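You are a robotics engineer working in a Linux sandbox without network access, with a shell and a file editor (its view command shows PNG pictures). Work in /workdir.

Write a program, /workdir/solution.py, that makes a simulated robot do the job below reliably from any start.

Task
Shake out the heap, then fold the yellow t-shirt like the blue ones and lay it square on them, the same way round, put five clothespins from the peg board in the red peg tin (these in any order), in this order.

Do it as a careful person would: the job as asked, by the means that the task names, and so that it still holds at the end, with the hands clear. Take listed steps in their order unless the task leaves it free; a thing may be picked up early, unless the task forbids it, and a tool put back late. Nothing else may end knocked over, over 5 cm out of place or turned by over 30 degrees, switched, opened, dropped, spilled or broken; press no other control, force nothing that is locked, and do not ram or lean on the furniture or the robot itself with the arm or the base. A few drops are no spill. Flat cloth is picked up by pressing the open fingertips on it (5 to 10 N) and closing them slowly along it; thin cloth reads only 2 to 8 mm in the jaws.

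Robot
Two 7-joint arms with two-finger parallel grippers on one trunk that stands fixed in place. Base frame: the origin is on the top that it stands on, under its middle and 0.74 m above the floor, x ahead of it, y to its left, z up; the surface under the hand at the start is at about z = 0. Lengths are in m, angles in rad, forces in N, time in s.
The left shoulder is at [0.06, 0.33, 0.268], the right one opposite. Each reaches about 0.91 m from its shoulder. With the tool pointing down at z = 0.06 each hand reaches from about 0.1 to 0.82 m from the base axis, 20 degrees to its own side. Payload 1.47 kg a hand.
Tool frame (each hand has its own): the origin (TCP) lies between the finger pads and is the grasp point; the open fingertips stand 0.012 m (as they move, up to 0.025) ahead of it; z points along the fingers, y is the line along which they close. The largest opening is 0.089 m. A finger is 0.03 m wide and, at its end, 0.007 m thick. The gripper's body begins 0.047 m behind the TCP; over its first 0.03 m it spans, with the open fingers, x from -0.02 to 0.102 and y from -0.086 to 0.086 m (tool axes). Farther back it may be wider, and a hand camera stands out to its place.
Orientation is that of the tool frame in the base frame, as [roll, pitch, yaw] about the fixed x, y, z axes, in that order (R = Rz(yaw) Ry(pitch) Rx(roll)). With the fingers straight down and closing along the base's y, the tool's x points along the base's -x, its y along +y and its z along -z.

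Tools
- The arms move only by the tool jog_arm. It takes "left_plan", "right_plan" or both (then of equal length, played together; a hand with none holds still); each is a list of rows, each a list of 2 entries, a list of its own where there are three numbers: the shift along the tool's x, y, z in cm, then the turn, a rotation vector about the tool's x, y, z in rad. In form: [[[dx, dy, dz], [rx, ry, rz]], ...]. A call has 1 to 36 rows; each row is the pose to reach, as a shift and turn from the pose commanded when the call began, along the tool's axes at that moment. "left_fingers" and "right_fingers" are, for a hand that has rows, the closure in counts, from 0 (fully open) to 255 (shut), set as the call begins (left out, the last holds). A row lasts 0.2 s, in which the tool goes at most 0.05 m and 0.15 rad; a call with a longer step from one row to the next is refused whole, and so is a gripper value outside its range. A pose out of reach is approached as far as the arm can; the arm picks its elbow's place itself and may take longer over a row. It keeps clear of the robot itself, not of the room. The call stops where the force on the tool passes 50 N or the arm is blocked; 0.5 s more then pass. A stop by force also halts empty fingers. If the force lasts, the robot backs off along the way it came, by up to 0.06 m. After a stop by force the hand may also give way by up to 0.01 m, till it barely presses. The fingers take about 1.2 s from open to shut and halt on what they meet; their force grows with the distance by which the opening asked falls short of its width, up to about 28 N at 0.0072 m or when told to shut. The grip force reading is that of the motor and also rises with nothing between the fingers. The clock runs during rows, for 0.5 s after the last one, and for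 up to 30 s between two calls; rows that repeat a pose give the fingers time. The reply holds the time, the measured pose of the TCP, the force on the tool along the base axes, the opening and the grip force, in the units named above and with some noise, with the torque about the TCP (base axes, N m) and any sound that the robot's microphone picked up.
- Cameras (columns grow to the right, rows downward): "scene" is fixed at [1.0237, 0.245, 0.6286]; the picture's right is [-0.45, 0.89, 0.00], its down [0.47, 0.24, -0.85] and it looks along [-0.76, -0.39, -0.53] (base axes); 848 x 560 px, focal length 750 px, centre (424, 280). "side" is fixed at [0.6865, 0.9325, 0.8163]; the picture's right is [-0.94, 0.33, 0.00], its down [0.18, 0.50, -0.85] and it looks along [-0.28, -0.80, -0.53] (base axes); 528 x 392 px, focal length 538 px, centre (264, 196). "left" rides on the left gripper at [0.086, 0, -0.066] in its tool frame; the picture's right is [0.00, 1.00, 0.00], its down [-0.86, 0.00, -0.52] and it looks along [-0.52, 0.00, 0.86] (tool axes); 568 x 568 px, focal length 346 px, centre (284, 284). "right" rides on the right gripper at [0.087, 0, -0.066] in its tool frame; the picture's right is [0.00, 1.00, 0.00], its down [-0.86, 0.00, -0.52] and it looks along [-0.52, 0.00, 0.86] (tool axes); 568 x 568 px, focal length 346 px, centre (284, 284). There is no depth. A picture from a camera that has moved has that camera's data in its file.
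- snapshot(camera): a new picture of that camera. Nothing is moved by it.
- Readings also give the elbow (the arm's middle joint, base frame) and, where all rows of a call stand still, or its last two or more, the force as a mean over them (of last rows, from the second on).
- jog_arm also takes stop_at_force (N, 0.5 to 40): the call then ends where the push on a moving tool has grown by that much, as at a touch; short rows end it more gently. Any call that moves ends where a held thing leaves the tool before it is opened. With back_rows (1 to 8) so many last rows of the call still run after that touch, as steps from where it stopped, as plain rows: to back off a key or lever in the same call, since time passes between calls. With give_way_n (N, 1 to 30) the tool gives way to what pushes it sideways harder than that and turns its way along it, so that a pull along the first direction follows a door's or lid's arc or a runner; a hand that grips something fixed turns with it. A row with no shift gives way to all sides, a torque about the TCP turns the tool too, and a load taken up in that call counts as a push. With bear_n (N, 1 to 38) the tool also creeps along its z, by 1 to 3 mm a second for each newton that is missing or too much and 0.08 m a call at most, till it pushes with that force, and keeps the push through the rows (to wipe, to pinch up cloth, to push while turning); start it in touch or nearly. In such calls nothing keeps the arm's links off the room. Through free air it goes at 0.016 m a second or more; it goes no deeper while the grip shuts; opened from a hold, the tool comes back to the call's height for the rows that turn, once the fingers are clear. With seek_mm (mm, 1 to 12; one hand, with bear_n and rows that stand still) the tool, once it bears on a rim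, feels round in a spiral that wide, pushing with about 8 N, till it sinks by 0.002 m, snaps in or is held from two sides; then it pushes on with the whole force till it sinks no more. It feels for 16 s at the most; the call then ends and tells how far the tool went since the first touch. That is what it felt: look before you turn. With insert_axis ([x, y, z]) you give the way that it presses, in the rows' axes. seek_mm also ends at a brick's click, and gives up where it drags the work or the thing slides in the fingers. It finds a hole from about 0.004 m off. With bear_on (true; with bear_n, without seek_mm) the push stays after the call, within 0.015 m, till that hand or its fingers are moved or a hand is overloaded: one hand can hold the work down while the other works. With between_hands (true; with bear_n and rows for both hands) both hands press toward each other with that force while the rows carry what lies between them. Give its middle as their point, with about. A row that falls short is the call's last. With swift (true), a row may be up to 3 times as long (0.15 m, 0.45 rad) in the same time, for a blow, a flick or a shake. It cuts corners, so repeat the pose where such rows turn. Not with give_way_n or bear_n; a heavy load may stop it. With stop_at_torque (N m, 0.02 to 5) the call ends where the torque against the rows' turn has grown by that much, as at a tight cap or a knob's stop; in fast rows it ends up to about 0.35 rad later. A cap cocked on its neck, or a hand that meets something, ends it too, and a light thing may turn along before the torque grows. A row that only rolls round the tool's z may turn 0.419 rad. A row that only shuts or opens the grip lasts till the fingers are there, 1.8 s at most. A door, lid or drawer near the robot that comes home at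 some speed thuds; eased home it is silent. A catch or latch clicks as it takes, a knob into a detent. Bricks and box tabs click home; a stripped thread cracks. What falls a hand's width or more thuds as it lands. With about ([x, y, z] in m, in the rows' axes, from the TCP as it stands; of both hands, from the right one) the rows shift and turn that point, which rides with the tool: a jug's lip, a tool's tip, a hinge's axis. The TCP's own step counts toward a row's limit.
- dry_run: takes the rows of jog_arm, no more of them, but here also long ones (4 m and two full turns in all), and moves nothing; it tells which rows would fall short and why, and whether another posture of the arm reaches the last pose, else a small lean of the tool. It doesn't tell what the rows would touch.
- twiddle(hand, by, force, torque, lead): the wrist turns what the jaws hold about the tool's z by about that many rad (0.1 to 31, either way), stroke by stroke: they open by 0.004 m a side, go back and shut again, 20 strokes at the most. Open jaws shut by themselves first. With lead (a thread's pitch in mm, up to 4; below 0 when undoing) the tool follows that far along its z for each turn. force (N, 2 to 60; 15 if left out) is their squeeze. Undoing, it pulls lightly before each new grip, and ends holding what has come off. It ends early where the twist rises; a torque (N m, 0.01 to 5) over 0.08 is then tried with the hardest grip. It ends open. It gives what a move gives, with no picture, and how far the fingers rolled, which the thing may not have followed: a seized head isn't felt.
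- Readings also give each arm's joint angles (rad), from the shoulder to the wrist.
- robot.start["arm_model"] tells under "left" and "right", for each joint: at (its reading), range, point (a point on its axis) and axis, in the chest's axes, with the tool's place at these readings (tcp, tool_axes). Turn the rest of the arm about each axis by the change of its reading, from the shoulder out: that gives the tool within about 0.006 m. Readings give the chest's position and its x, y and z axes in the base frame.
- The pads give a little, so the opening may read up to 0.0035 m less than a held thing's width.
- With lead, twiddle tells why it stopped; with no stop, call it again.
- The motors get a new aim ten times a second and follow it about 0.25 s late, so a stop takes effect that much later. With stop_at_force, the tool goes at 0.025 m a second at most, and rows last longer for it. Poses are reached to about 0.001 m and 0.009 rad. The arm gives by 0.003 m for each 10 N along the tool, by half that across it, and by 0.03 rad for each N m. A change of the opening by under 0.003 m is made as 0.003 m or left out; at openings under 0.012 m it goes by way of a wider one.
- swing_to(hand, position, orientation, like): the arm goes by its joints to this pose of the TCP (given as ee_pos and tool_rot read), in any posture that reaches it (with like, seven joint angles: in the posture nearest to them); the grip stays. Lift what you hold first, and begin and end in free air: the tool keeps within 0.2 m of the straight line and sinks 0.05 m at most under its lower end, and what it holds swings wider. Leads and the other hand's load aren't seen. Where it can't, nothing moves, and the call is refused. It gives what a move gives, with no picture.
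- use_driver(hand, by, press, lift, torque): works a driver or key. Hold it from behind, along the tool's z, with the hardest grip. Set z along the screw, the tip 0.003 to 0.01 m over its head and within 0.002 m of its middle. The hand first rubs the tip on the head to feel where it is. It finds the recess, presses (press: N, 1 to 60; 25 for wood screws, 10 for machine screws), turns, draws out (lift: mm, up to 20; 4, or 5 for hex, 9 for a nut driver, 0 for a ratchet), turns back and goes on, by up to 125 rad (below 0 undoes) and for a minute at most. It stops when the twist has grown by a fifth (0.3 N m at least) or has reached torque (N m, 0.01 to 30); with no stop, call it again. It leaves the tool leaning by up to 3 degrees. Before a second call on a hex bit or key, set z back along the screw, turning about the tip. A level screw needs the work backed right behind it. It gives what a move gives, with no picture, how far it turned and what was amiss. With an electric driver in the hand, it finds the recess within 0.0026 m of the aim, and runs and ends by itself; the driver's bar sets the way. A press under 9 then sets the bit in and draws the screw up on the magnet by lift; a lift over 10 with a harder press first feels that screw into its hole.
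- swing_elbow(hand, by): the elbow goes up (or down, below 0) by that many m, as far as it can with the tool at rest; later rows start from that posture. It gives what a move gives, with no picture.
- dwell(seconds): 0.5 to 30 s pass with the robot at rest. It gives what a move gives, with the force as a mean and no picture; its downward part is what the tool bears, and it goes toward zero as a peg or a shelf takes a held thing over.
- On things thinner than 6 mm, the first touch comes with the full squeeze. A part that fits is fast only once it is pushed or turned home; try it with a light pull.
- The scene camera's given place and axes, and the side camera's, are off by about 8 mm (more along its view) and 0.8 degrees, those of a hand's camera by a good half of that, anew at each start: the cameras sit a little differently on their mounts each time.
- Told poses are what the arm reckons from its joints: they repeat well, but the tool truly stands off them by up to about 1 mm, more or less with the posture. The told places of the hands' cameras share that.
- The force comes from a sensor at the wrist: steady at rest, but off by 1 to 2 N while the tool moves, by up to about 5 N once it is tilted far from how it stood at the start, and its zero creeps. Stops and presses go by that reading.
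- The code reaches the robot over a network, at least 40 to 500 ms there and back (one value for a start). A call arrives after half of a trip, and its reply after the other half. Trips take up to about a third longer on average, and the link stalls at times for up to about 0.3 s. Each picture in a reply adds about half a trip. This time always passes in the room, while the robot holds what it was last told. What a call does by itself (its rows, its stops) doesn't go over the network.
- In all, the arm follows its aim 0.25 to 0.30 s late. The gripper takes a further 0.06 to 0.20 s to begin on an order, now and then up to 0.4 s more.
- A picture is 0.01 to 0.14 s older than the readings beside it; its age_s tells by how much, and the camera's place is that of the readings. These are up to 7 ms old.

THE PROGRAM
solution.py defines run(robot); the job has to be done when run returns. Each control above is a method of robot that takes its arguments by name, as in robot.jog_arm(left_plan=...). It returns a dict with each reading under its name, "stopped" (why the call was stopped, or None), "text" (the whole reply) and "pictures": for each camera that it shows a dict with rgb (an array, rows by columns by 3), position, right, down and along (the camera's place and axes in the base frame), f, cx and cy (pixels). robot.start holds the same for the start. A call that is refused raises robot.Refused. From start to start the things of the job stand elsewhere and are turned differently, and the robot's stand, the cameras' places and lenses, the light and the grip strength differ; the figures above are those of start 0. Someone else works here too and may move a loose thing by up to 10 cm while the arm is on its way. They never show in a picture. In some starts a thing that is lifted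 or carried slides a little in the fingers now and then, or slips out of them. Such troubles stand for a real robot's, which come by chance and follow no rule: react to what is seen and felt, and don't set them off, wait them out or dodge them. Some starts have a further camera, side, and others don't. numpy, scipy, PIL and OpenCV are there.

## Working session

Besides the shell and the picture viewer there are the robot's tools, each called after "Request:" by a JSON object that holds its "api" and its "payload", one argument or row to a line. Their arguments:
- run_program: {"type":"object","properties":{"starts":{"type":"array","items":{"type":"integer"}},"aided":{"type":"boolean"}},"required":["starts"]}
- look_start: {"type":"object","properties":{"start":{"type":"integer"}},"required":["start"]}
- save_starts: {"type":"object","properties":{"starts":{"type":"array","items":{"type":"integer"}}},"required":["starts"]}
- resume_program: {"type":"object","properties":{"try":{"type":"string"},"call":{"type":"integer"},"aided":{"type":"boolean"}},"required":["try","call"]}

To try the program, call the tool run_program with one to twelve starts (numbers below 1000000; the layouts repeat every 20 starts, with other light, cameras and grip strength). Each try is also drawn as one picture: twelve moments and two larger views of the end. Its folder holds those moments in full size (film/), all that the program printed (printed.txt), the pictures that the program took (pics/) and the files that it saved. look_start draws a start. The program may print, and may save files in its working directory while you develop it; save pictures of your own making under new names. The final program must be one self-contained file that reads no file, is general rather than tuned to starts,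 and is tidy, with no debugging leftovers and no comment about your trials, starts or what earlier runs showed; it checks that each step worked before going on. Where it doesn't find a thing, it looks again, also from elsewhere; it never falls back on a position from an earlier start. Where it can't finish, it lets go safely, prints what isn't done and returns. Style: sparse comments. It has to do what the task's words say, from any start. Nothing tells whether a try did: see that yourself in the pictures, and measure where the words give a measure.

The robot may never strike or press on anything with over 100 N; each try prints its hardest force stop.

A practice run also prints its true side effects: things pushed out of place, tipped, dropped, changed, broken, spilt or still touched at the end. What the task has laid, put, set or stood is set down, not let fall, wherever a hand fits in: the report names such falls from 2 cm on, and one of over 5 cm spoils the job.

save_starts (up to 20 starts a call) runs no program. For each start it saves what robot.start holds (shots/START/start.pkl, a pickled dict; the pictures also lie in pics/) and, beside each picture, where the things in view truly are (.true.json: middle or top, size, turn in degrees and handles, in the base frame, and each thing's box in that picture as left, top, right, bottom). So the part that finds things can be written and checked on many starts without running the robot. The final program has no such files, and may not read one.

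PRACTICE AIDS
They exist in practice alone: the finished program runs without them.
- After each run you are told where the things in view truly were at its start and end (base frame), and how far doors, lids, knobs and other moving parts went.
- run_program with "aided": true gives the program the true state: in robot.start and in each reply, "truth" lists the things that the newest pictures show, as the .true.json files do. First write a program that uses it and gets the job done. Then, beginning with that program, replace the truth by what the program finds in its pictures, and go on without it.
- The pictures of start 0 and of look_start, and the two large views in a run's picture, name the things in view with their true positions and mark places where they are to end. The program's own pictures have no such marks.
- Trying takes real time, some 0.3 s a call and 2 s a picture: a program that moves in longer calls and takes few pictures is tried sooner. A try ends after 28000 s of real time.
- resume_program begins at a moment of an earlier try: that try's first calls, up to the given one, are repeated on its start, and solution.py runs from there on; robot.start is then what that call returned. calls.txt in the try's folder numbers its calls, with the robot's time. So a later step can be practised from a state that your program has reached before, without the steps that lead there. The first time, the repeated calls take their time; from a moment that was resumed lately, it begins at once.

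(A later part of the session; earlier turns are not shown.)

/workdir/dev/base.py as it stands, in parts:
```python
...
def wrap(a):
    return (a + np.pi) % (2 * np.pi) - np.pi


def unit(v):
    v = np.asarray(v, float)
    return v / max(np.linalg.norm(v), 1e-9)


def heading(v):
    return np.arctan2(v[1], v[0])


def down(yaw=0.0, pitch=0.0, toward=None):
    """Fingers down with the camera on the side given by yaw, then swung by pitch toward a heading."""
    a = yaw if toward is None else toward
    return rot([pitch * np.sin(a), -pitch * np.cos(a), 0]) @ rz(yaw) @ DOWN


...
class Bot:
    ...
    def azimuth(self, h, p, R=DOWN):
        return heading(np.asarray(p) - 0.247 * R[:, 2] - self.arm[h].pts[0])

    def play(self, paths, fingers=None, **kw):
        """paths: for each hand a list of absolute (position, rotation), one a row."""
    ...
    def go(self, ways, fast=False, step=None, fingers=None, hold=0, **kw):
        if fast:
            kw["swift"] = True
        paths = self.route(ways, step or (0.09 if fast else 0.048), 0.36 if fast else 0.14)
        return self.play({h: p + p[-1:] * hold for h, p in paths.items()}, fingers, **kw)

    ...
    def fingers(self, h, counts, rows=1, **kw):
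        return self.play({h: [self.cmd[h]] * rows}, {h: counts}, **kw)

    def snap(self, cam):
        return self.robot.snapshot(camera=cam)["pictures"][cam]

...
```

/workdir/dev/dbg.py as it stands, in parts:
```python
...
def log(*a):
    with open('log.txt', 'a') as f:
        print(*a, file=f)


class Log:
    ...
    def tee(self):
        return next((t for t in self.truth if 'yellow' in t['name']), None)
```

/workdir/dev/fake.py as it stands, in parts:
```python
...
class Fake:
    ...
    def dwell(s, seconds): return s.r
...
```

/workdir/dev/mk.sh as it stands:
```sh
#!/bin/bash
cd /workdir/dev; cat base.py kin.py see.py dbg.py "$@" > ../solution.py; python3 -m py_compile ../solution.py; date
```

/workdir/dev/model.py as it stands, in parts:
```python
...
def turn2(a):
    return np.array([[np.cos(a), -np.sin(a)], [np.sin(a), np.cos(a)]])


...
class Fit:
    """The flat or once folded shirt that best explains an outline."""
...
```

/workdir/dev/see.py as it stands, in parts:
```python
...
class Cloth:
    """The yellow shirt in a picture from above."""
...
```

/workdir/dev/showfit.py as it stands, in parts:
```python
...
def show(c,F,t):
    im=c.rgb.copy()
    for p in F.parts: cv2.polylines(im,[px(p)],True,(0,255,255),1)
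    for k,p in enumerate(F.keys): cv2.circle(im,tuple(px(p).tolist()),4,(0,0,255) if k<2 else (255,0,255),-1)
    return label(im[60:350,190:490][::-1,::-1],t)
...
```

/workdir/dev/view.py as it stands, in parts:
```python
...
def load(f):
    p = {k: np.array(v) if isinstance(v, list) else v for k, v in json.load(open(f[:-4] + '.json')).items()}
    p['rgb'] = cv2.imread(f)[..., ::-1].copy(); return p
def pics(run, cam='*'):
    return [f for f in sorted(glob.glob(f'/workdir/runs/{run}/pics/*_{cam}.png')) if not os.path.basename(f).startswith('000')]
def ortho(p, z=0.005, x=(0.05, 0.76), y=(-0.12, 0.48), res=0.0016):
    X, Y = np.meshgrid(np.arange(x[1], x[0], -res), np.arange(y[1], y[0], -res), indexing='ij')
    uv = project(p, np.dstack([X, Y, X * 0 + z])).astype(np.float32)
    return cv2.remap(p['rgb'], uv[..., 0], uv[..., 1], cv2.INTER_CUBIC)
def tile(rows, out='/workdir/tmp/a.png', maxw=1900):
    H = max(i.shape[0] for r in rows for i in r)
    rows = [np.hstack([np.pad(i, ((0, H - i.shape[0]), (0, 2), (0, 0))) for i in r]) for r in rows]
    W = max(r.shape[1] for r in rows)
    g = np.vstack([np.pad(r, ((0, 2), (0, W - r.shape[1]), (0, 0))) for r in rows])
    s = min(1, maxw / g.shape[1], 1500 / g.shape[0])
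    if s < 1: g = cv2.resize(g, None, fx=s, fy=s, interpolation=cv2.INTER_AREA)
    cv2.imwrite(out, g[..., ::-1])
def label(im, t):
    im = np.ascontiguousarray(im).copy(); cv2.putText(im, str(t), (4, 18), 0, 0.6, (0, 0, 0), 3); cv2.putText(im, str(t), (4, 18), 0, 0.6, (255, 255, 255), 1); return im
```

```bash
cd /workdir/dev && cat e3.py view.py fake.py | cut -c1-220
```

```text
def tip(o):
    return 0.025 - 0.013 * (o / 0.089) ** 2

def wrist_gap(b, h, p, R):
    S = b.arm[h].pts[0]
    w = np.asarray(p) - 0.247 * R[:, 2] - S
    side = w - (w @ R[:, 2]) * R[:, 2]
    return np.linalg.norm(w - 0.076 * unit(side)), np.linalg.norm(w[:2])

def reach(b, h, p, yaw, square=False):
    """The least lean that lets the hand reach p in comfort."""
    az = b.azimuth(h, p)
    for k in range(27):
        for s in (1, -1):
            R = down(yaw, s * 0.05 * k, yaw if square else az)
            d, r = wrist_gap(b, h, p, R)
            if 0.17 < d < 0.625 and r > 0.16:
                return R
    return down(yaw)

def spot(b, h, p, yaw):
    return np.array(p, float), reach(b, h, p, yaw)

def best_yaw(b, h, xy, axis, turn=0.0, after=None):
    """Of the two yaws that close the fingers along axis, the one that leaves the wrist more room."""
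    az = b.azimuth(h, [*xy, 0])
    cands = [az + wrap(heading(axis) + s * np.pi / 2 - az) for s in (1, -1)]
    return min(cands, key=lambda y: max(abs(y - az), abs(y + turn - (az if after is None else after))))

def pinch(b, targets, width=0.045):
    counts = int(255 * (1 - width / 0.0888))
    ways, low = {}, {}
    for h, (xy, yaw) in targets.items():
        R = reach(b, h, [*xy, 0.02], yaw, True)
        low[h] = [(np.r_[xy, 0.011] - tip(width) * R[:, 2] + [0, 0, 0.015 * abs(R[2, 0])], R)]
        ways[h] = [(low[h][0][0] + [0, 0, 0.07], R)]
    b.go(ways, fast=True, fingers={h: counts for h in targets})
    b.go(low, step=0.035)
    b.play({h: [b.cmd[h]] * 3 for h in targets}, bear_n=7)
    b.play({h: [b.cmd[h]] * 1 for h in targets}, {h: 255 for h in targets}, bear_n=7)

PARK = ([0.3, -0.22, 0.3], down(0.3))
LOOK = ([0.35, 0.17, 0.5], down(0, 0.546))

def up(b, h, z):
    p, R = b.cmd[h]
    return np.r_[p[:2], max(z, p[2])], R

def look(b):
    b.go({'left': [up(b, 'left', 0.15), LOOK], 'right': [up(b, 'right', 0.15), PARK]}, fast=True, fingers={'left': 0, 'right': 0})
    return Cloth(b.snap('left'))

def lift_one(b, c, p):
    h = 'left'
    d = c.inward(p)
    yaw = best_yaw(b, h, p, d)
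    pinch(b, {h: (p + 0.017 * d, yaw)})
    yaw2 = np.pi / 2 * np.sign(yaw - b.azimuth(h, [*p, 0])) + 0.3
    top = spot(b, h, [0.6, 0.22, 0.66], yaw2)
    b.go({h: [up(b, h, 0.2), top]}, fast=True, step=0.07)
    b.play({h: [(top[0] + [0, 0, dz], top[1]) for dz in (-0.11, -0.11, 0, 0, -0.11, -0.11, 0, 0)]}, swift=True)
    b.go({h: [spot(b, h, [0.73, 0.27, 0.54], yaw2), spot(b, h, [0.16, 0.08, 0.035], yaw2)]}, fast=True, step=0.06)
    b.fingers(h, 100)

def lift_two(b, pl, dl, pr, dr, span, depth, toward=True, probe=True):
    """pl, pr: pinch points; dl, dr: closing axes."""
    turn = wrap(np.pi / 2 - heading(pl - pr))
    yaw = {'left': best_yaw(b, 'left', pl, dl, turn, 0.1), 'right': best_yaw(b, 'right', pr, dr, turn, 0.7)}
    pinch(b, {'left': (pl, yaw['left']), 'right': (pr, yaw['right'])})
    def pair(x, y, z, w, a=np.pi / 2):
        u = 0.5 * w * np.array([np.cos(a), np.sin(a), 0])
        dy = turn + a - np.pi / 2
        return spot(b, 'left', np.array([x, y, z]) + u, yaw['left'] + dy), spot(b, 'right', np.array([x, y, z]) - u, yaw['right'] + dy)
    def go(seq, **kw):
        b.go({'left': [s[0] for s in seq], 'right': [s[1] for s in seq]}, **kw)
    m, w0 = (pl + pr) / 2, min(np.linalg.norm(pl - pr), span)
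    a0 = np.pi / 2 - turn
    go([pair(*m, 0.12, w0, a0), pair(*(m + [0.45, 0.17]) / 2, 0.35, w0, a0 + turn / 2), pair(0.45, 0.17, 0.52, span - 0.02)], fast=True, step=0.07, hold=2)
    w = span - 0.02
    F0 = b.force('right')[1] - b.force('left')[1]
    for k in range(10):
        w += 0.015
        go([pair(0.45, 0.17, 0.52, w)], hold=2)
        F = (b.force('right')[1] - b.force('left')[1]) / 2
        log('stretch', round(w, 3), round(F, 2), F0 / 2)
        if F > 3: break
    w -= 0.008
    hi, lo = pair(0.45, 0.17, 0.52, w), pair(0.45, 0.17, 0.43, w)
    b.play({h: [lo[i], lo[i], hi[i], hi[i]] * 2 for i, h in enumerate(HANDS)}, swift=True)
    b.snap('scene'); b.snap('side')
    if toward:
        go([pair(0.7, 0.18, depth + 0.03, w), pair(0.22, 0.18, 0.035, w, np.pi / 2 - 0.1 * (w > 0.35))], fast=True, step=0.055)
    b.play({h: [b.cmd[h]] for h in HANDS}, {h: 130 for h in HANDS})
    return w

def assign(p, q):
    return (p, q) if (p - q) @ [0.6, 1] > 0 else (q, p)

def run(robot):
    robot = Log(robot)
    b = Bot(robot)
    b.go({'left': [([0.4, 0.16, 0.4], down(0, 0.0))], 'right': [([0.4, -0.25, 0.35], down(0.3, 0.0))]}, fast=True)
    b.swing('right', *PARK)
    c = look(b)
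    lift_one(b, c, c.tips()[0])
    for k in range(3):
        c = look(b)
        p, q = c.ends()
        log('length', np.linalg.norm(p - q), c.area)
        if np.linalg.norm(p - q) > 0.42: break
        lift_one(b, c, max(p, q, key=lambda v: v[0]))
    pl, pr = assign(p, q)
    dl, dr = c.inward(pl), c.inward(pr)
    lift_two(b, pl + 0.017 * dl, dl, pr + 0.017 * dr, dr, np.linalg.norm(p - q) - 0.04, 0.36)
    c = look(b)
    cs = np.array(robot.tee()['own_corners'])[:, :2]
    if np.linalg.norm(cs[0] - cs[1]) < 0.22:
        pl, pr = assign(cs[2], cs[3])
        dl, dr = c.inward(pl), c.inward(pr)
        lift_two(b, pl + 0.017 * dl, dl, pr + 0.017 * dr, dr, 0.40, 0.38)
        c = look(b)
        cs = np.array(robot.tee()['own_corners'])[:, :2]
    pl, pr = assign(cs[0], cs[1])
    u = unit(pl - pr); n = np.array([u[1], -u[0]]); n *= np.sign(n @ (c.centre - pl))
    lift_two(b, pl + 0.015 * n - 0.018 * u, n, pr + 0.015 * n + 0.018 * u, n, 0.23, 0.42)
    c = look(b)
import sys, json, glob, os, numpy as np, cv2
exec(open('/workdir/dev/base.py').read())
def load(f):
    p = {k: np.array(v) if isinstance(v, list) else v for k, v in json.load(open(f[:-4] + '.json')).items()}
    p['rgb'] = cv2.imread(f)[..., ::-1].copy(); return p
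def pics(run, cam='*'):
    return [f for f in sorted(glob.glob(f'/workdir/runs/{run}/pics/*_{cam}.png')) if not os.path.basename(f).startswith('000')]
def ortho(p, z=0.005, x=(0.05, 0.76), y=(-0.12, 0.48), res=0.0016):
    X, Y = np.meshgrid(np.arange(x[1], x[0], -res), np.arange(y[1], y[0], -res), indexing='ij')
    uv = project(p, np.dstack([X, Y, X * 0 + z])).astype(np.float32)
    return cv2.remap(p['rgb'], uv[..., 0], uv[..., 1], cv2.INTER_CUBIC)
def tile(rows, out='/workdir/tmp/a.png', maxw=1900):
    H = max(i.shape[0] for r in rows for i in r)
    rows = [np.hstack([np.pad(i, ((0, H - i.shape[0]), (0, 2), (0, 0))) for i in r]) for r in rows]
    W = max(r.shape[1] for r in rows)
    g = np.vstack([np.pad(r, ((0, 2), (0, W - r.shape[1]), (0, 0))) for r in rows])
    s = min(1, maxw / g.shape[1], 1500 / g.shape[0])
    if s < 1: g = cv2.resize(g, None, fx=s, fy=s, interpolation=cv2.INTER_AREA)
    cv2.imwrite(out, g[..., ::-1])
def label(im, t):
    im = np.ascontiguousarray(im).copy(); cv2.putText(im, str(t), (4, 18), 0, 0.6, (0, 0, 0), 3); cv2.putText(im, str(t), (4, 18), 0, 0.6, (255, 255, 255), 1); return im
# kinematic stand-in for the robot, to catch slips in the code before a slow run
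import sys, pickle, glob, os
os.chdir('/workdir/tmp')
exec(open('/workdir/solution.py').read())
exec(open('/workdir/dev/view.py').read().replace("exec(open('/workdir/dev/base.py').read())",""))
class Fake:
    class Refused(Exception): pass
    def __init__(s, seq, truth):
        s.start = pickle.load(open('/workdir/shots/12/start.pkl', 'rb')); s.r = dict(s.start); s.seq = seq; s.t = 0
        s.start['truth'] = s.r['truth'] = truth
        s.arm = {h: Arm(s.start, h) for h in HANDS}
    def set(s, h, p, R, q=None):
        q, miss = s.arm[h].ik(p, R, np.array(s.r[h + '_joint angles']) if q is None else q, rest=np.zeros(7))
        if miss > 0.004: print('  MISS', h, p.round(3), round(miss, 3), q.round(2))
        s.r[h + '_ee_pos'] = p.round(4).tolist(); s.r[h + '_tool_rot'] = Rot.from_matrix(R).as_euler('xyz').tolist(); s.r[h + '_joint angles'] = q.round(2).tolist()
    def jog_arm(s, **kw):
        s.r = dict(s.r)
        for h in HANDS:
            if h + '_plan' not in kw: continue
            p0, R0 = np.array(s.r[h + '_ee_pos']), Rot.from_euler('xyz', s.r[h + '_tool_rot']).as_matrix(); pp, RR = p0, R0
            k = 3 if kw.get('swift') else 1
            assert 1 <= len(kw[h + '_plan']) <= 36
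            for d, r in kw[h + '_plan']:
                p, R = p0 + R0 @ np.array(d) / 100, R0 @ rot(r)
                assert np.linalg.norm(p - pp) <= 0.05 * k + 1e-6 and Rot.from_matrix(RR.T @ R).magnitude() <= 0.15 * k + 1e-6, (h, np.linalg.norm(p - pp), Rot.from_matrix(RR.T @ R).magnitude())
                s.set(h, p, R); pp, RR = p, R
            if h + '_fingers' in kw: s.r[h + '_opening'] = max(0.004, 0.0888 * (1 - kw[h + '_fingers'] / 255))
            n = len(kw[h + '_plan'])
        s.t += 0.2 * n + 0.7; s.r['time_s'] = round(s.t, 1)
        return s.r
    def swing_to(s, hand, position, orientation, like):
        s.r = dict(s.r); s.set(hand, np.array(position), Rot.from_euler('xyz', orientation).as_matrix(), np.array(like)); return s.r
    def dwell(s, seconds): return s.r
    def snapshot(s, camera):
        return {'text': 'taken', 'pictures': {camera: load(s.seq.pop(0) if len(s.seq) > 1 else s.seq[0]) if camera in HANDS else None}}
```

```bash
cd /workdir && ls runs; ls runs/006_start19 runs/006_start19/pics; tail -30 runs/006_start19/log.txt | cut -c1-260; cat shots/19/*.true.json 2>/dev/null | head -c 100; ls shots/19 shots/19/pics
```

```text
002_start13
003_start12
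004_start10
004_start12
004_start2
004_start3
005_start12
005_start2
005_start3
006_start1
006_start10
006_start12
006_start14
006_start19
006_start2
006_start3
006_start7
runs/006_start19:
calls.txt
film
film.png
log.txt
pics
printed.txt
solution.py

runs/006_start19/pics:
000_left.json
000_left.png
000_right.json
000_right.png
000_scene.json
000_scene.png
000_side.json
000_side.png
005_left.json
005_left.png
018_left.json
018_left.png
033_scene.json
033_scene.png
034_side.json
034_side.png
039_left.json
039_left.png
058_scene.json
058_scene.png
059_side.json
059_side.png
064_left.json
064_left.png
stretch 0.3 0.65 0.1
[43] jog_arm real=559 t=75.3 left_plan=3 right_plan=3
      l p=[0.4475, 0.3276, 0.5175] o=0.0031 F=[-0.2, -2.7, -0.2] q=[-0.721, -0.138, 0.621, 1.299, 0.089, 1.948, 1.494] ez=0.5641
      r p=[0.4493, 0.013, 0.5203] o=0.0037 F=[0.3, 2.3, -0.1] q=[0.353, 0.218, 0.496, 0.981, -0.133, 1.77, -0.784] ez=0.5439
      tee c=[[0.448, 0.345, 0.497], [0.454, 0.003, 0.494], [0.483, -0.009, 0.18], [0.466, 0.352, 0.177]] n=[0.439, 0.155, 0.104] open=0.12 top=0.513
stretch 0.315 2.5 0.1
[44] jog_arm real=567 t=76.5 left_plan=3 right_plan=3
      l p=[0.4477, 0.3336, 0.5174] o=0.0031 F=[0.0, -5.3, -0.2] q=[-0.726, -0.136, 0.611, 1.297, 0.089, 1.948, 1.478] ez=0.5641
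      r p=[0.4493, 0.0071, 0.5207] o=0.0037 F=[0.2, 5.0, -0.2] q=[0.332, 0.195, 0.49, 1.009, -0.113, 1.759, -0.796] ez=0.5469
      tee c=[[0.449, 0.351, 0.497], [0.454, -0.003, 0.494], [0.48, -0.008, 0.183], [0.466, 0.348, 0.178]] n=[0.439, 0.154, 0.109] open=0.12 top=0.514
stretch 0.33 5.15 0.1
[45] jog_arm real=583 t=78.7 swift=True left_plan=8 right_plan=8
      l p=[0.4475, 0.3303, 0.5177] o=0.0031 F=[0.3, -3.5, -0.2] q=[-0.726, -0.138, 0.618, 1.299, 0.089, 1.948, 1.487] ez=0.5641
      r p=[0.4495, 0.0102, 0.5211] o=0.0037 F=[0.3, 3.1, 0.0] q=[0.347, 0.208, 0.487, 0.991, -0.119, 1.766, -0.792] ez=0.545
      tee c=[[0.448, 0.347, 0.497], [0.454, 0.0, 0.494], [0.483, -0.002, 0.181], [0.458, 0.347, 0.172]] n=[0.438, 0.153, 0.107] open=0.12 top=0.514
[46] snapshot real=585 t=None camera=scene
[47] snapshot real=586 t=None camera=side
[48] jog_arm real=619 t=82.9 swift=True left_plan=17 right_plan=17
      l p=[0.219, 0.3415, 0.0319] o=0.0031 F=[0.2, -4.5, 1.3] q=[-0.639, -0.421, 0.691, 3.014, 0.368, 0.855, 1.232] ez=0.5519
      r p=[0.2225, 0.0198, 0.0376] o=0.0031 F=[-0.3, 4.5, 0.6] q=[0.464, 0.138, 0.649, 2.559, -0.19, 0.476, -0.291] ez=0.5528
      tee c=[[0.213, 0.358, 0.012], [0.222, 0.006, 0.012], [0.442, 0.005, 0.006], [0.482, 0.412, 0.001]] n=[0.585, 0.174, 0.002] open=0.84 top=0.029
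[49] jog_arm real=637 t=85.0 left_plan=1 left_fingers=130 right_plan=1 right_fingers=130
      l p=[0.2188, 0.3421, 0.0326] o=0.0431 F=[-0.6, 0.1, 2.2] q=[-0.639, -0.424, 0.684, 3.014, 0.37, 0.859, 1.227] ez=0.5519
      r p=[0.2224, 0.0191, 0.0375] o=0.0431 F=[0.3, -0.4, 0.3] q=[0.463, 0.138, 0.649, 2.559, -0.185, 0.48, -0.295] ez=0.5528
      tee c=[[0.231, 0.333, 0.014], [0.236, 0.012, 0.007], [0.442, 0.004, 0.006], [0.48, 0.412, 0.001]] n=[0.585, 0.174, 0.002] open=0.83 top=0.029
[50] jog_arm real=652 t=88.0 swift=True left_plan=8 left_fingers=0 right_plan=8 right_fingers=0
      l p=[0.347, 0.1713, 0.4965] o=0.0887 F=[0.1, 0.0, -0.6] q=[-0.084, -0.871, 0.386, 2.079, 0.164, 1.353, 0.257] ez=0.4939
      r p=[0.2992, -0.2207, 0.3014] o=0.0887 F=[0.4, -0.2, 0.3] q=[0.07, -0.784, 0.253, 2.454, 0.171, 1.459, -0.068] ez=0.5121
      tee c=[[0.2, 0.333, 0.009], [0.237, 0.016, 0.009], [0.442, 0.004, 0.006], [0.48, 0.412, 0.001]] n=[0.585, 0.174, 0.002] open=0.85 top=0.029
[51] snapshot real=654 t=None camera=left
shots/19:
pics
start.pkl

shots/19/pics:
000_left.json
000_left.png
000_left.true.json
000_right.json
000_right.png
000_right.true.json
000_scene.json
000_scene.png
000_scene.true.json
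000_side.json
000_side.png
000_side.true.json
```

View /workdir/start0/pics/000_scene.png

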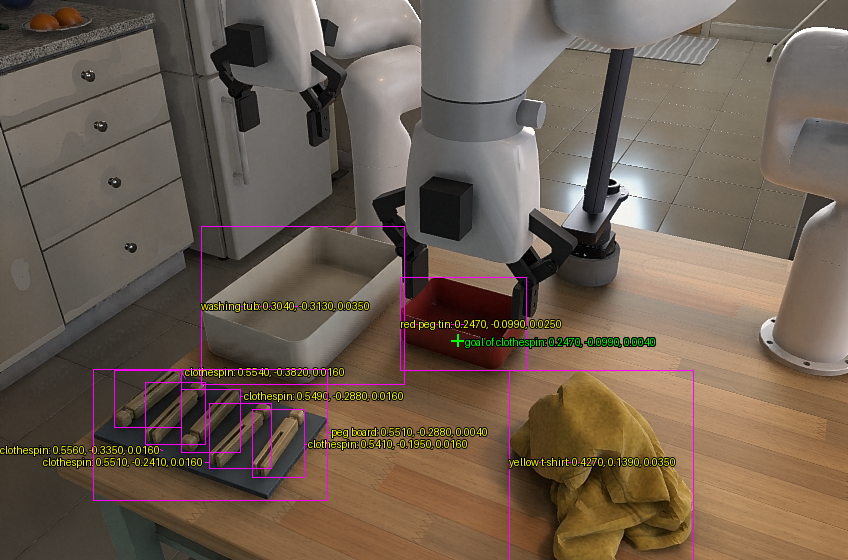

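```bash
cd /workdir/dev && cat > t.py <<'E'
exec(open('/workdir/dev/view.py').read())
rows=[[],[]]
for i,r in enumerate(['006_start19','006_start14','006_start2','006_start7']):
    p=load(pics(r,'left')[-1])
    rows[i//2].append(label(ortho(p,x=(0.05,0.8),y=(-0.2,0.7),res=0.0012),r))
tile(rows)
E
python3 t.py; python3 -c "
import json
for t in json.load(open('/workdir/shots/19/pics/000_side.true.json')): print(t) if ('shirt' in str(t)) else None
" | cut -c1-900
```

```text
(no output)
```

View /workdir/tmp/a.png

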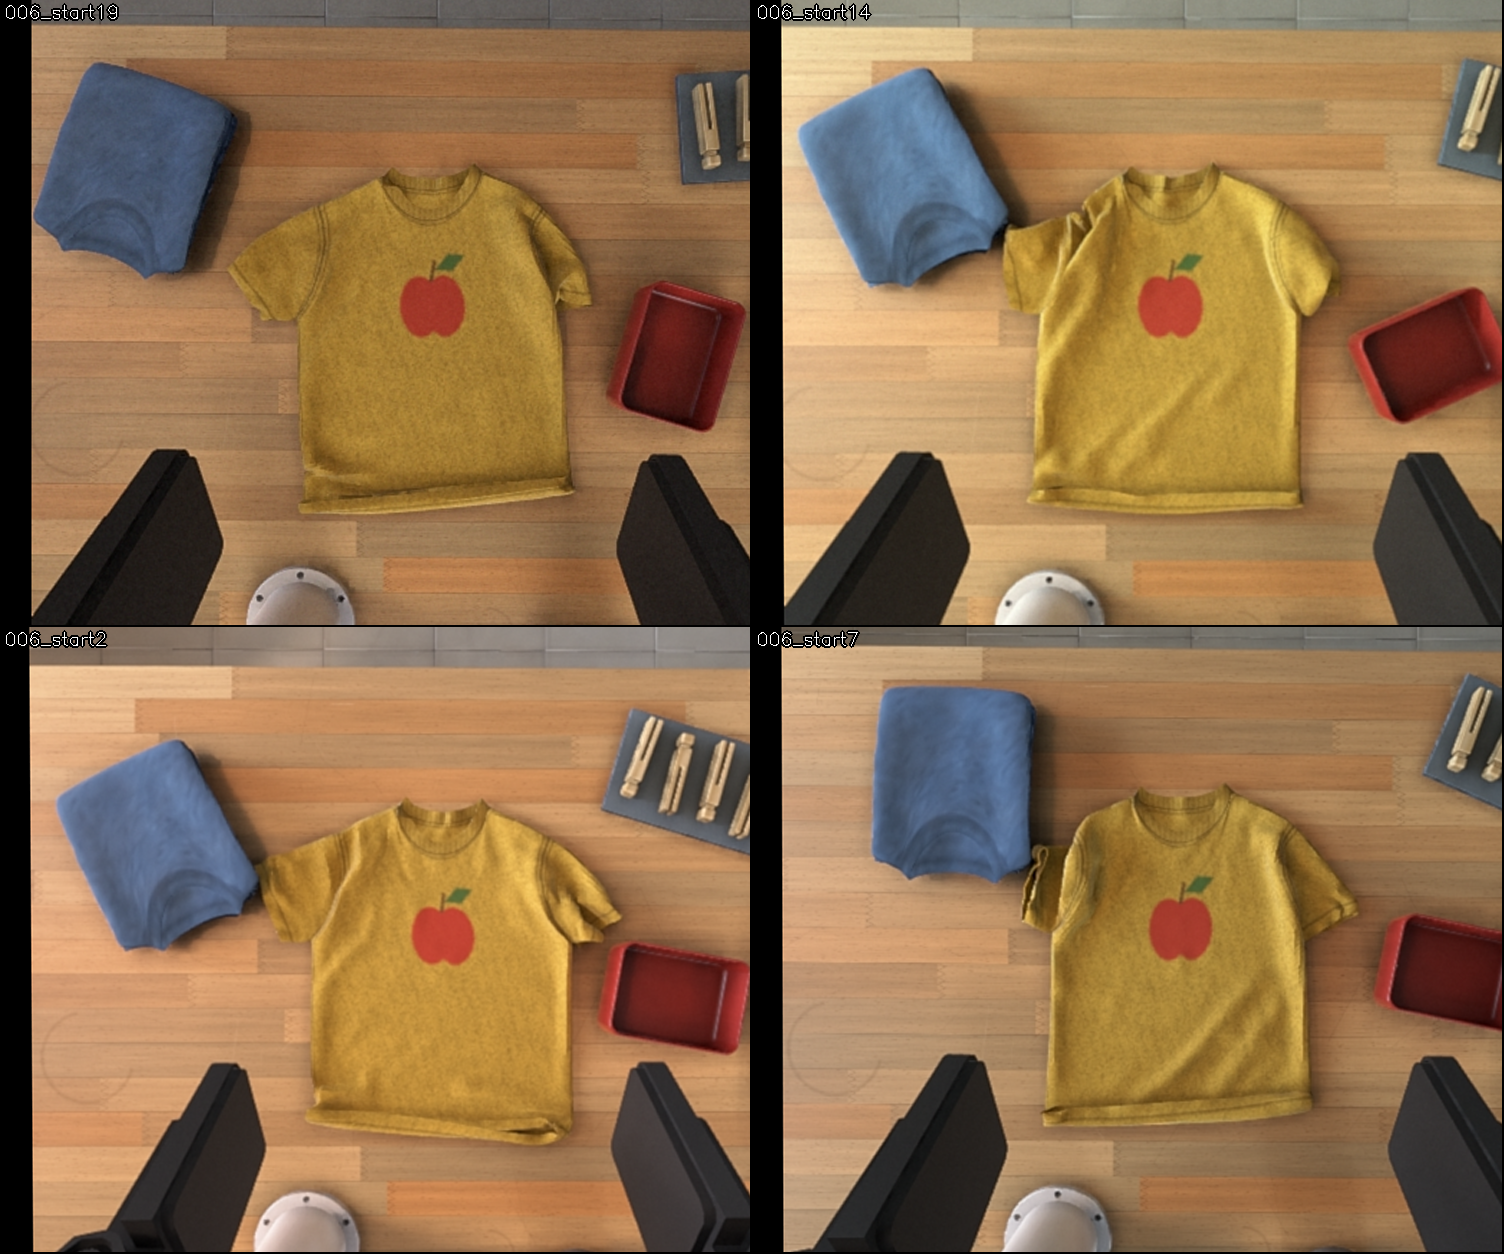

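```bash
cd /workdir/dev && cat > e4.py <<'E'
def tip(o):
    return 0.025 - 0.013 * (o / 0.089) ** 2

def counts(w):
    return int(255 * (1 - w / 0.0888))

def wrist_gap(b, h, p, R):
    S = b.arm[h].pts[0]
    w = np.asarray(p) - 0.247 * R[:, 2] - S
    side = w - (w @ R[:, 2]) * R[:, 2]
    return np.linalg.norm(w - 0.076 * unit(side)), np.linalg.norm(w[:2])

def reach(b, h, p, yaw, square=False):
    az = b.azimuth(h, p)
    for k in range(27):
        for s in (1, -1):
            R = down(yaw, s * 0.05 * k, yaw if square else az)
            d, r = wrist_gap(b, h, p, R)
            if 0.17 < d < 0.625 and r > 0.16:
                return R
    return down(yaw)

def best_yaw(b, h, xy, axis):
    az = b.azimuth(h, [*xy, 0])
    cands = [az + wrap(heading(axis) + s * np.pi / 2 - az) for s in (1, -1)]
    return min(cands, key=lambda y: abs(y - az))

def at(xy, z, R, w=0.0):
    """TCP pose with the fingertips at xy, z."""
    return np.r_[xy, z + 0.015 * abs(R[2, 0])] - tip(w) * R[:, 2], R

def pinch(b, targets, width=0.035, z=0.011, press=7):
    """targets: hand -> (xy, R, shift while closing)"""
    b.go({h: [up(b, h, 0.1), at(xy, z + 0.06, R, width)] for h, (xy, R, s) in targets.items()}, fast=True, fingers={h: counts(width) for h in targets})
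    b.go({h: [at(xy, z, R, width)] for h, (xy, R, s) in targets.items()}, step=0.035)
    b.play({h: [b.cmd[h]] * 3 for h in targets}, bear_n=press)
    b.play({h: [(b.cmd[h][0] + np.r_[s, 0] * t, b.cmd[h][1]) for t in (0.4, 0.8, 1, 1)] for h, (xy, R, s) in targets.items()}, {h: 255 for h in targets}, bear_n=press)

PARK = ([0.3, -0.22, 0.3], down(0.3))
LOOK = ([0.35, 0.17, 0.5], down(0, 0.546))

def up(b, h, z):
    p, R = b.cmd[h]
    return np.r_[p[:2], max(z, p[2])], R

def look(b, pose=LOOK):
    b.go({'left': [up(b, 'left', 0.12), pose], 'right': [up(b, 'right', 0.12), PARK]}, fast=True, step=0.12, fingers={'left': 0})
    pic = b.snap('left')
    c = Cloth(pic); c.pic = pic
    log('TEE', b.robot.tee())
    return c

class Frame:
    def __init__(s, c):
        f = Fit(c, flat=True)
        s.ev = turn2(f.x[2]) @ [0, 1]
        s.o = f.keys[:2].mean(0)
        for _ in range(3):
            s.eu = np.array([s.ev[1], -s.ev[0]])
            u, v = s.uv(c.edge).T
            mid = np.mean([np.median(u[(v > 0.04) & (v < 0.2) & (k * u > 0.1)]) for k in (1, -1)])
            tips = [c.edge[np.argmax(np.where((k * u > 0.02) & (k * u < 0.08), v, -1))] for k in (1, -1)]
            neck, waist = np.mean(tips, 0), s.xy(mid, 0.12)
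            hem = np.median(v[(abs(u) < 0.12) & (v < 0.1)])
            s.ev = unit(neck - waist)
            s.o = waist + s.ev * (hem - 0.12)
        s.eu = np.array([s.ev[1], -s.ev[0]])
        s.length = (neck - s.o) @ s.ev
    def uv(s, p):
        return (np.asarray(p) - s.o) @ np.array([s.eu, s.ev]).T
    def xy(s, u, v):
        return s.o + u * s.eu + v * s.ev

def fold_over(b, h, edge, land, inset=0.02, width=0.035, zl=0.018, apex=0.45, snap=False):
    """Takes the edge at edge over to land."""
    d = unit(land - edge)
    p = edge + (inset - width / 2) * d
    yaw = best_yaw(b, h, p, d)
    R = reach(b, h, [*p, 0.02], yaw, True)
    pinch(b, {h: (p, R, d * width / 2)}, width)
    p, q = edge + inset * d, land - inset * d
    L = np.linalg.norm(q - p)
    way = [at(p + (q - p) * t, z, R) for t, z in ((0.05, 0.02), (0.4, apex * L), (0.6, apex * L + 0.005), (1.0, zl))]
    b.go({h: way}, step=0.035)
    if snap: b.snap(h)
    b.fingers(h, counts(0.025))
    b.go({h: [at(q + 0.04 * d, zl, R), at(q + 0.05 * d, 0.06, R)]}, step=0.03)

def pile_pose(b):
    t = [t for t in b.robot.truth if 'blue' in t['name']]
    log('PILE', t)
    return t

def run(robot):
    robot = Log(robot)
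    b = Bot(robot) if 'left_ee_pos' in robot.start else None
    if b is None:
        robot.start = robot.dwell(seconds=0.5); b = Bot(robot)
    variant = 'A' if robot.start['time_s'] > 87.5 and robot.start['time_s'] < 90 and VAR is None else VAR or 'B'
    h = 'left'
    c = look(b); F = Frame(c); pile_pose(b)
    log('frame', F.o, F.ev, F.length, variant)
    W = 0.088
    for k in (-1, 1):
        u, v = F.uv(c.edge).T
        i = np.argmax(np.where(v > 0.2, k * u + 0.3 * v, -1))
        if variant == 'A':
            fold_over(b, h, c.edge[i], F.xy(2 * k * W - u[i], v[i]), snap=True)
            c = look(b)
        else:
            fold_over(b, h, c.edge[i], F.xy(k * 0.05, v[i] - 0.01), snap=True)
            c = look(b)
            u, v = F.uv(c.edge).T
            i = np.argmax(np.where(abs(v - 0.3) < 0.004, k * u, -1))
            fold_over(b, h, c.edge[i], F.xy(2 * k * W - u[i], v[i]), zl=0.024)
            c = look(b)
        u, v = F.uv(c.edge).T
        i = np.argmax(np.where(v < 0.1, k * u - v, -1))
        fold_over(b, h, F.xy(u[i], v[i] + 0.018), F.xy(k * (2 * W - 0.158), 0.018))
        c = look(b)
    b.snap('side')
VAR = 'A'
E
./mk.sh model.py e4.py; cat > t.py <<'E'
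exec(open('/workdir/dev/fake.py').read())
os.system('rm -f log.txt')
f=Fake([pics('006_start19','left')[-1]],[])
run(f); print(open('log.txt').read()[:1500]); print(f.t)
E
python3 t.py
```

```text
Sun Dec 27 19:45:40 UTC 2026
  MISS left [0.205 0.183 0.043] 0.023 [ 0.79 -0.56  0.    3.13 -0.    0.54  0.93]
  MISS left [0.205 0.188 0.064] 0.02 [ 0.78 -0.71  0.    3.13 -0.    0.7   0.91]
  MISS left [0.204 0.193 0.085] 0.01 [ 0.76 -0.85  0.    3.13 -0.    0.84  0.9 ]
[1] jog_arm real=0 t=2.7 swift=True left_plan=10 left_fingers=0 right_plan=10
      l p=[0.35, 0.17, 0.5] o=0.0888 F=[0.0, 0.0, 0.0] q=[0.6, -0.73, 0.08, 2.05, -0.28, 1.38, 0.66] ez=0.563
      r p=[0.3, -0.22, 0.3] o=0.0888 F=[0.0, 0.0, 0.0] q=[0.42, -0.75, 0.01, 2.46, 0.01, 1.43, 0.12] ez=0.4781
[2] snapshot real=0 t=None camera=left
TEE None
PILE []
frame [0.19  0.181] [ 1.    -0.003] 0.41000172364341847 A
[3] jog_arm real=0 t=4.8 swift=True left_plan=7 left_fingers=154
      l p=[0.478, 0.4235, 0.094] o=0.03517176470588236 F=[0.0, 0.0, 0.0] q=[-0.21, 0.08, -0.01, 2.38, 0.0, 0.69, -0.22] ez=0.563
[4] jog_arm real=0 t=5.9 left_plan=2
      l p=[0.478, 0.4235, 0.034] o=0.03517176470588236 F=[0.0, 0.0, 0.0] q=[-0.22, 0.23, 0.0, 2.4, -0.0, 0.51, -0.22] ez=0.563
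[5] jog_arm real=0 t=7.2 bear_n=7 left_plan=3
      l p=[0.478, 0.4235, 0.034] o=0.03517176470588236 F=[0.0, 0.0, 0.0] q=[-0.22, 0.23, 0.0, 2.4, -0.0, 0.51, -0.22] ez=0.563
[6] jog_arm real=0 t=8.7 bear_n=7 left_plan=4 left_fingers=255
      l p=[0.4779, 0.406, 0.034] o=0.004 F=[0.0, 0.0, 0.0] q=[-0.18, 0.22, 0.0, 2.42, -0.0, 0.51, -0.18] ez=0.563
[7] jog_arm real=0 t=12.0 left_plan=13
      l p=[0.477, 0.1308, 0.043] o=0.004 F=[0.0, 0.0, 0.0] q=[0.44, 0.29, 0.01, 2.27, -0.0, 0.58, 0.45] ez=0.563
[8] snapshot real=0 t=None camera=left
[9] jog_arm real=0 t=12.9 left_plan=1 left_fingers=183
      l p=[0.477, 0.1308, 0.043] o=0.02507294117647059 F=[0.0, 0.0, 0.0] q=[0.44, 0.29, 0.0, 2.27, -0.0, 0.58, 0.44] ez=0.563
[10] jo
52.5
```

```bash
cd /workdir/dev && grep -h "^\[5[01]\]\|^\[49\]\|^\[48\]" ../runs/006_start{14,2}/log.txt | cut -c1-80; python3 - <<'E'
s=open('e4.py').read()
s=s.replace("VAR = 'A'","VAR = None").replace("0.17 < d < 0.625 and r > 0.16","0.185 < d < 0.625 and r > 0.16")
s=s.replace("way = [at(p + (q - p) * t, z, R) for t, z in","sq = lambda xy, z: at(xy, z, reach(b, h, [*xy, z + 0.02], yaw, True))\n    way = [sq(p + (q - p) * t, z) for t, z in")
s=s.replace("[at(q + 0.04 * d, zl, R), at(q + 0.05 * d, 0.06, R)]","[sq(q + 0.04 * d, zl), sq(q + 0.05 * d, 0.06)]")
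open('e4.py','w').write(s)
E
./mk.sh model.py e4.py; python3 t.py | grep -c MISS
```

```text
[48] jog_arm real=606 t=84.2 left_plan=1 left_fingers=130 right_plan=1 right_fin
[49] jog_arm real=622 t=87.1 swift=True left_plan=8 left_fingers=0 right_plan=8 
[50] snapshot real=623 t=None camera=left
[48] jog_arm real=843 t=108.2 swift=True left_plan=8 left_fingers=0 right_plan=8
[49] snapshot real=845 t=None camera=left
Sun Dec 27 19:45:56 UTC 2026
0
```

Request:
{"api": "resume_program", "payload": {
  "try": "006_start19",
  "call": 50,
  "aided": true
}}

```text
start 19: the program ran to its end; ended at 146 s after 41 calls; force stops 0; side effects: peg tin was pushed out of place; picture: runs/007_start19/film.png
truly, at the start (base frame, m): yellow t-shirt middle [0.531, 0.143, 0.032], its own corners (two of the hem, then the upper outer ends) [[0.535, 0.064, 0.001], [0.527, 0.136, 0.001], [0.629, 0.192, 0.001], [0.454, 0.088, 0.001]], the middle of its top edge [0.554, 0.227, 0.006], 20% lying open; clothespin middle [0.652, -0.236, 0.016], turned 5.0 degrees; peg tin top [0.334, -0.109, 0.004], turned 117.0 degrees; clothespin middle [0.656, -0.33, 0.016], turned 0.0 degrees; clothespin middle [0.644, -0.142, 0.016], turned -172.0 degrees; clothespin middle [0.655, -0.188, 0.016], turned -179.0 degrees; clothespin middle [0.659, -0.282, 0.016], turned -174.0 degrees; washing tub middle [0.356, -0.317, 0.035], turned -2.0 degrees; red peg tin middle [0.334, -0.109, 0.025], turned 117.0 degrees; peg board middle [0.654, -0.236, 0.004], turned -176.0 degrees
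truly, at the end (base frame, m): yellow t-shirt middle [0.391, 0.174, 0.009], its own corners (two of the hem, then the upper outer ends) [[0.198, 0.19, 0.006], [0.216, 0.176, 0.009], [0.443, 0.19, 0.017], [0.479, 0.135, 0.007]], the middle of its top edge [0.585, 0.175, 0.002], 52% lying open; clothespin middle [0.652, -0.236, 0.016], turned 5.0 degrees; peg tin top [0.376, -0.099, 0.004], turned 164.0 degrees; clothespin middle [0.656, -0.33, 0.016], turned 0.0 degrees; clothespin middle [0.644, -0.142, 0.016], turned -172.0 degrees; clothespin middle [0.655, -0.188, 0.016], turned -179.0 degrees; clothespin middle [0.659, -0.282, 0.016], turned -174.0 degrees; washing tub middle [0.356, -0.317, 0.035], turned -2.0 degrees; red peg tin middle [0.376, -0.099, 0.025], turned 164.0 degrees
```

Request:
{"api": "resume_program", "payload": {
  "try": "006_start14",
  "call": 49,
  "aided": true
}}

```text
start 14: the program ran to its end; ended at 170 s after 59 calls; force stops 1, the hardest at 50 N; side effects: tee pile was pushed out of place; picture: runs/008_start14/film.png
truly, at the start (base frame, m): yellow t-shirt middle [0.531, 0.143, 0.032], its own corners (two of the hem, then the upper outer ends) [[0.535, 0.064, 0.001], [0.527, 0.136, 0.001], [0.629, 0.192, 0.001], [0.454, 0.088, 0.001]], the middle of its top edge [0.554, 0.227, 0.006], 20% lying open; clothespin middle [0.625, -0.306, 0.016], turned -17.0 degrees; peg tin top [0.378, -0.106, 0.004], turned 114.0 degrees; clothespin middle [0.666, -0.171, 0.016], turned 162.0 degrees; clothespin middle [0.649, -0.215, 0.016], turned -12.0 degrees; clothespin middle [0.62, -0.353, 0.016], turned -10.0 degrees; clothespin middle [0.642, -0.261, 0.016], turned 167.0 degrees; washing tub middle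 [0.382, -0.317, 0.035], turned -2.0 degrees; red peg tin middle [0.378, -0.106, 0.025], turned 114.0 degrees; peg board middle [0.64, -0.261, 0.004], turned -14.0 degrees
truly, at the end (base frame, m): yellow t-shirt middle [0.389, 0.211, 0.008], its own corners (two of the hem, then the upper outer ends) [[0.222, 0.358, 0.006], [0.201, 0.201, 0.012], [0.43, 0.148, 0.013], [0.517, 0.325, 0.001]], the middle of its top edge [0.584, 0.182, 0.002], 64% lying open; clothespin middle [0.625, -0.306, 0.016], turned -17.0 degrees; peg tin top [0.378, -0.106, 0.004], turned 114.0 degrees; clothespin middle [0.666, -0.171, 0.016], turned 162.0 degrees; clothespin middle [0.649, -0.215, 0.016], turned -12.0 degrees; clothespin middle [0.62, -0.353, 0.016], turned -10.0 degrees; clothespin middle [0.642, -0.261, 0.016], turned 167.0 degrees; washing tub middle [0.382, -0.317, 0.035], turned -2.0 degrees; red peg tin middle [0.378, -0.106, 0.025], turned 114.0 degrees
```

```bash
cd /workdir/dev; cat > show.py <<'E'
exec(open('/workdir/dev/view.py').read())
# show.py run [run...]: plan views of the look pictures, raw views of the rest
import sys
rows=[]
for r in sys.argv[1:]:
    ims=[]
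    for f in pics(r):
        p=load(f); n=os.path.basename(f)[:-4]
        if p['along'][2]<-0.95 and p['position'][2]>0.3: im=ortho(p,x=(0.12,0.72),y=(-0.12,0.62),res=0.0018)
        else: im=cv2.resize(p['rgb'],None,fx=333/p['rgb'].shape[0],fy=333/p['rgb'].shape[0],interpolation=cv2.INTER_AREA)
        ims.append(label(im,r[4:]+' '+n))
    rows+=[ims[i:i+4] for i in range(0,len(ims),4)]
tile(rows)
E
python3 show.py 007_start19 008_start14; grep -h "TEE\|PILE" ../runs/007_start19/log.txt | tail -1 | cut -c1-700; grep -A1 "STOP" ../runs/008_start14/log.txt | cut -c1-300
```

```text
TEE {'name': 'yellow t-shirt', 'centre': [0.391, 0.174, 0.009], 'corners': [[0.589, 0.111, 0.007], [0.57, 0.263, 0.009], [0.161, 0.236, 0.008], [0.166, 0.109, 0.002]], 'top_z': 0.037, 'own_corners': [[0.198, 0.19, 0.006], [0.216, 0.176, 0.009], [0.443, 0.19, 0.017], [0.479, 0.135, 0.007]], 'lies_open': 0.52, 'neck': [0.585, 0.175, 0.002]}
[4] jog_arm real=11 t=93.9 left_plan=2 STOP:stopped in row 2 (left hand): the force on the tool passed its limit at 50 N (the readings are from after the stop); the commanded pose is now the measured one
      l p=[0.5133, 0.3984, 0.0647] o=0.0357 F=[-0.3, -0.4, 0.6] q=[-0.161, 0.23, 0.01, 2.276, -0.003, 0.642, -0.229] ez=0.541
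--
[16] jog_arm real=78 t=110.4 bear_n=7 left_plan=4 left_fingers=255 STOP:stopped in row 4 (left hand): the held thing left the tool; the commanded pose is now the measured one
      l p=[0.4952, 0.3691, 0.0522] o=0.0 F=[-1.5, -2.1, 8.1] q=[0.063, 0.197, -0.15, 2.381, 0.061, 0.552, -0.162] ez=0.5449
```

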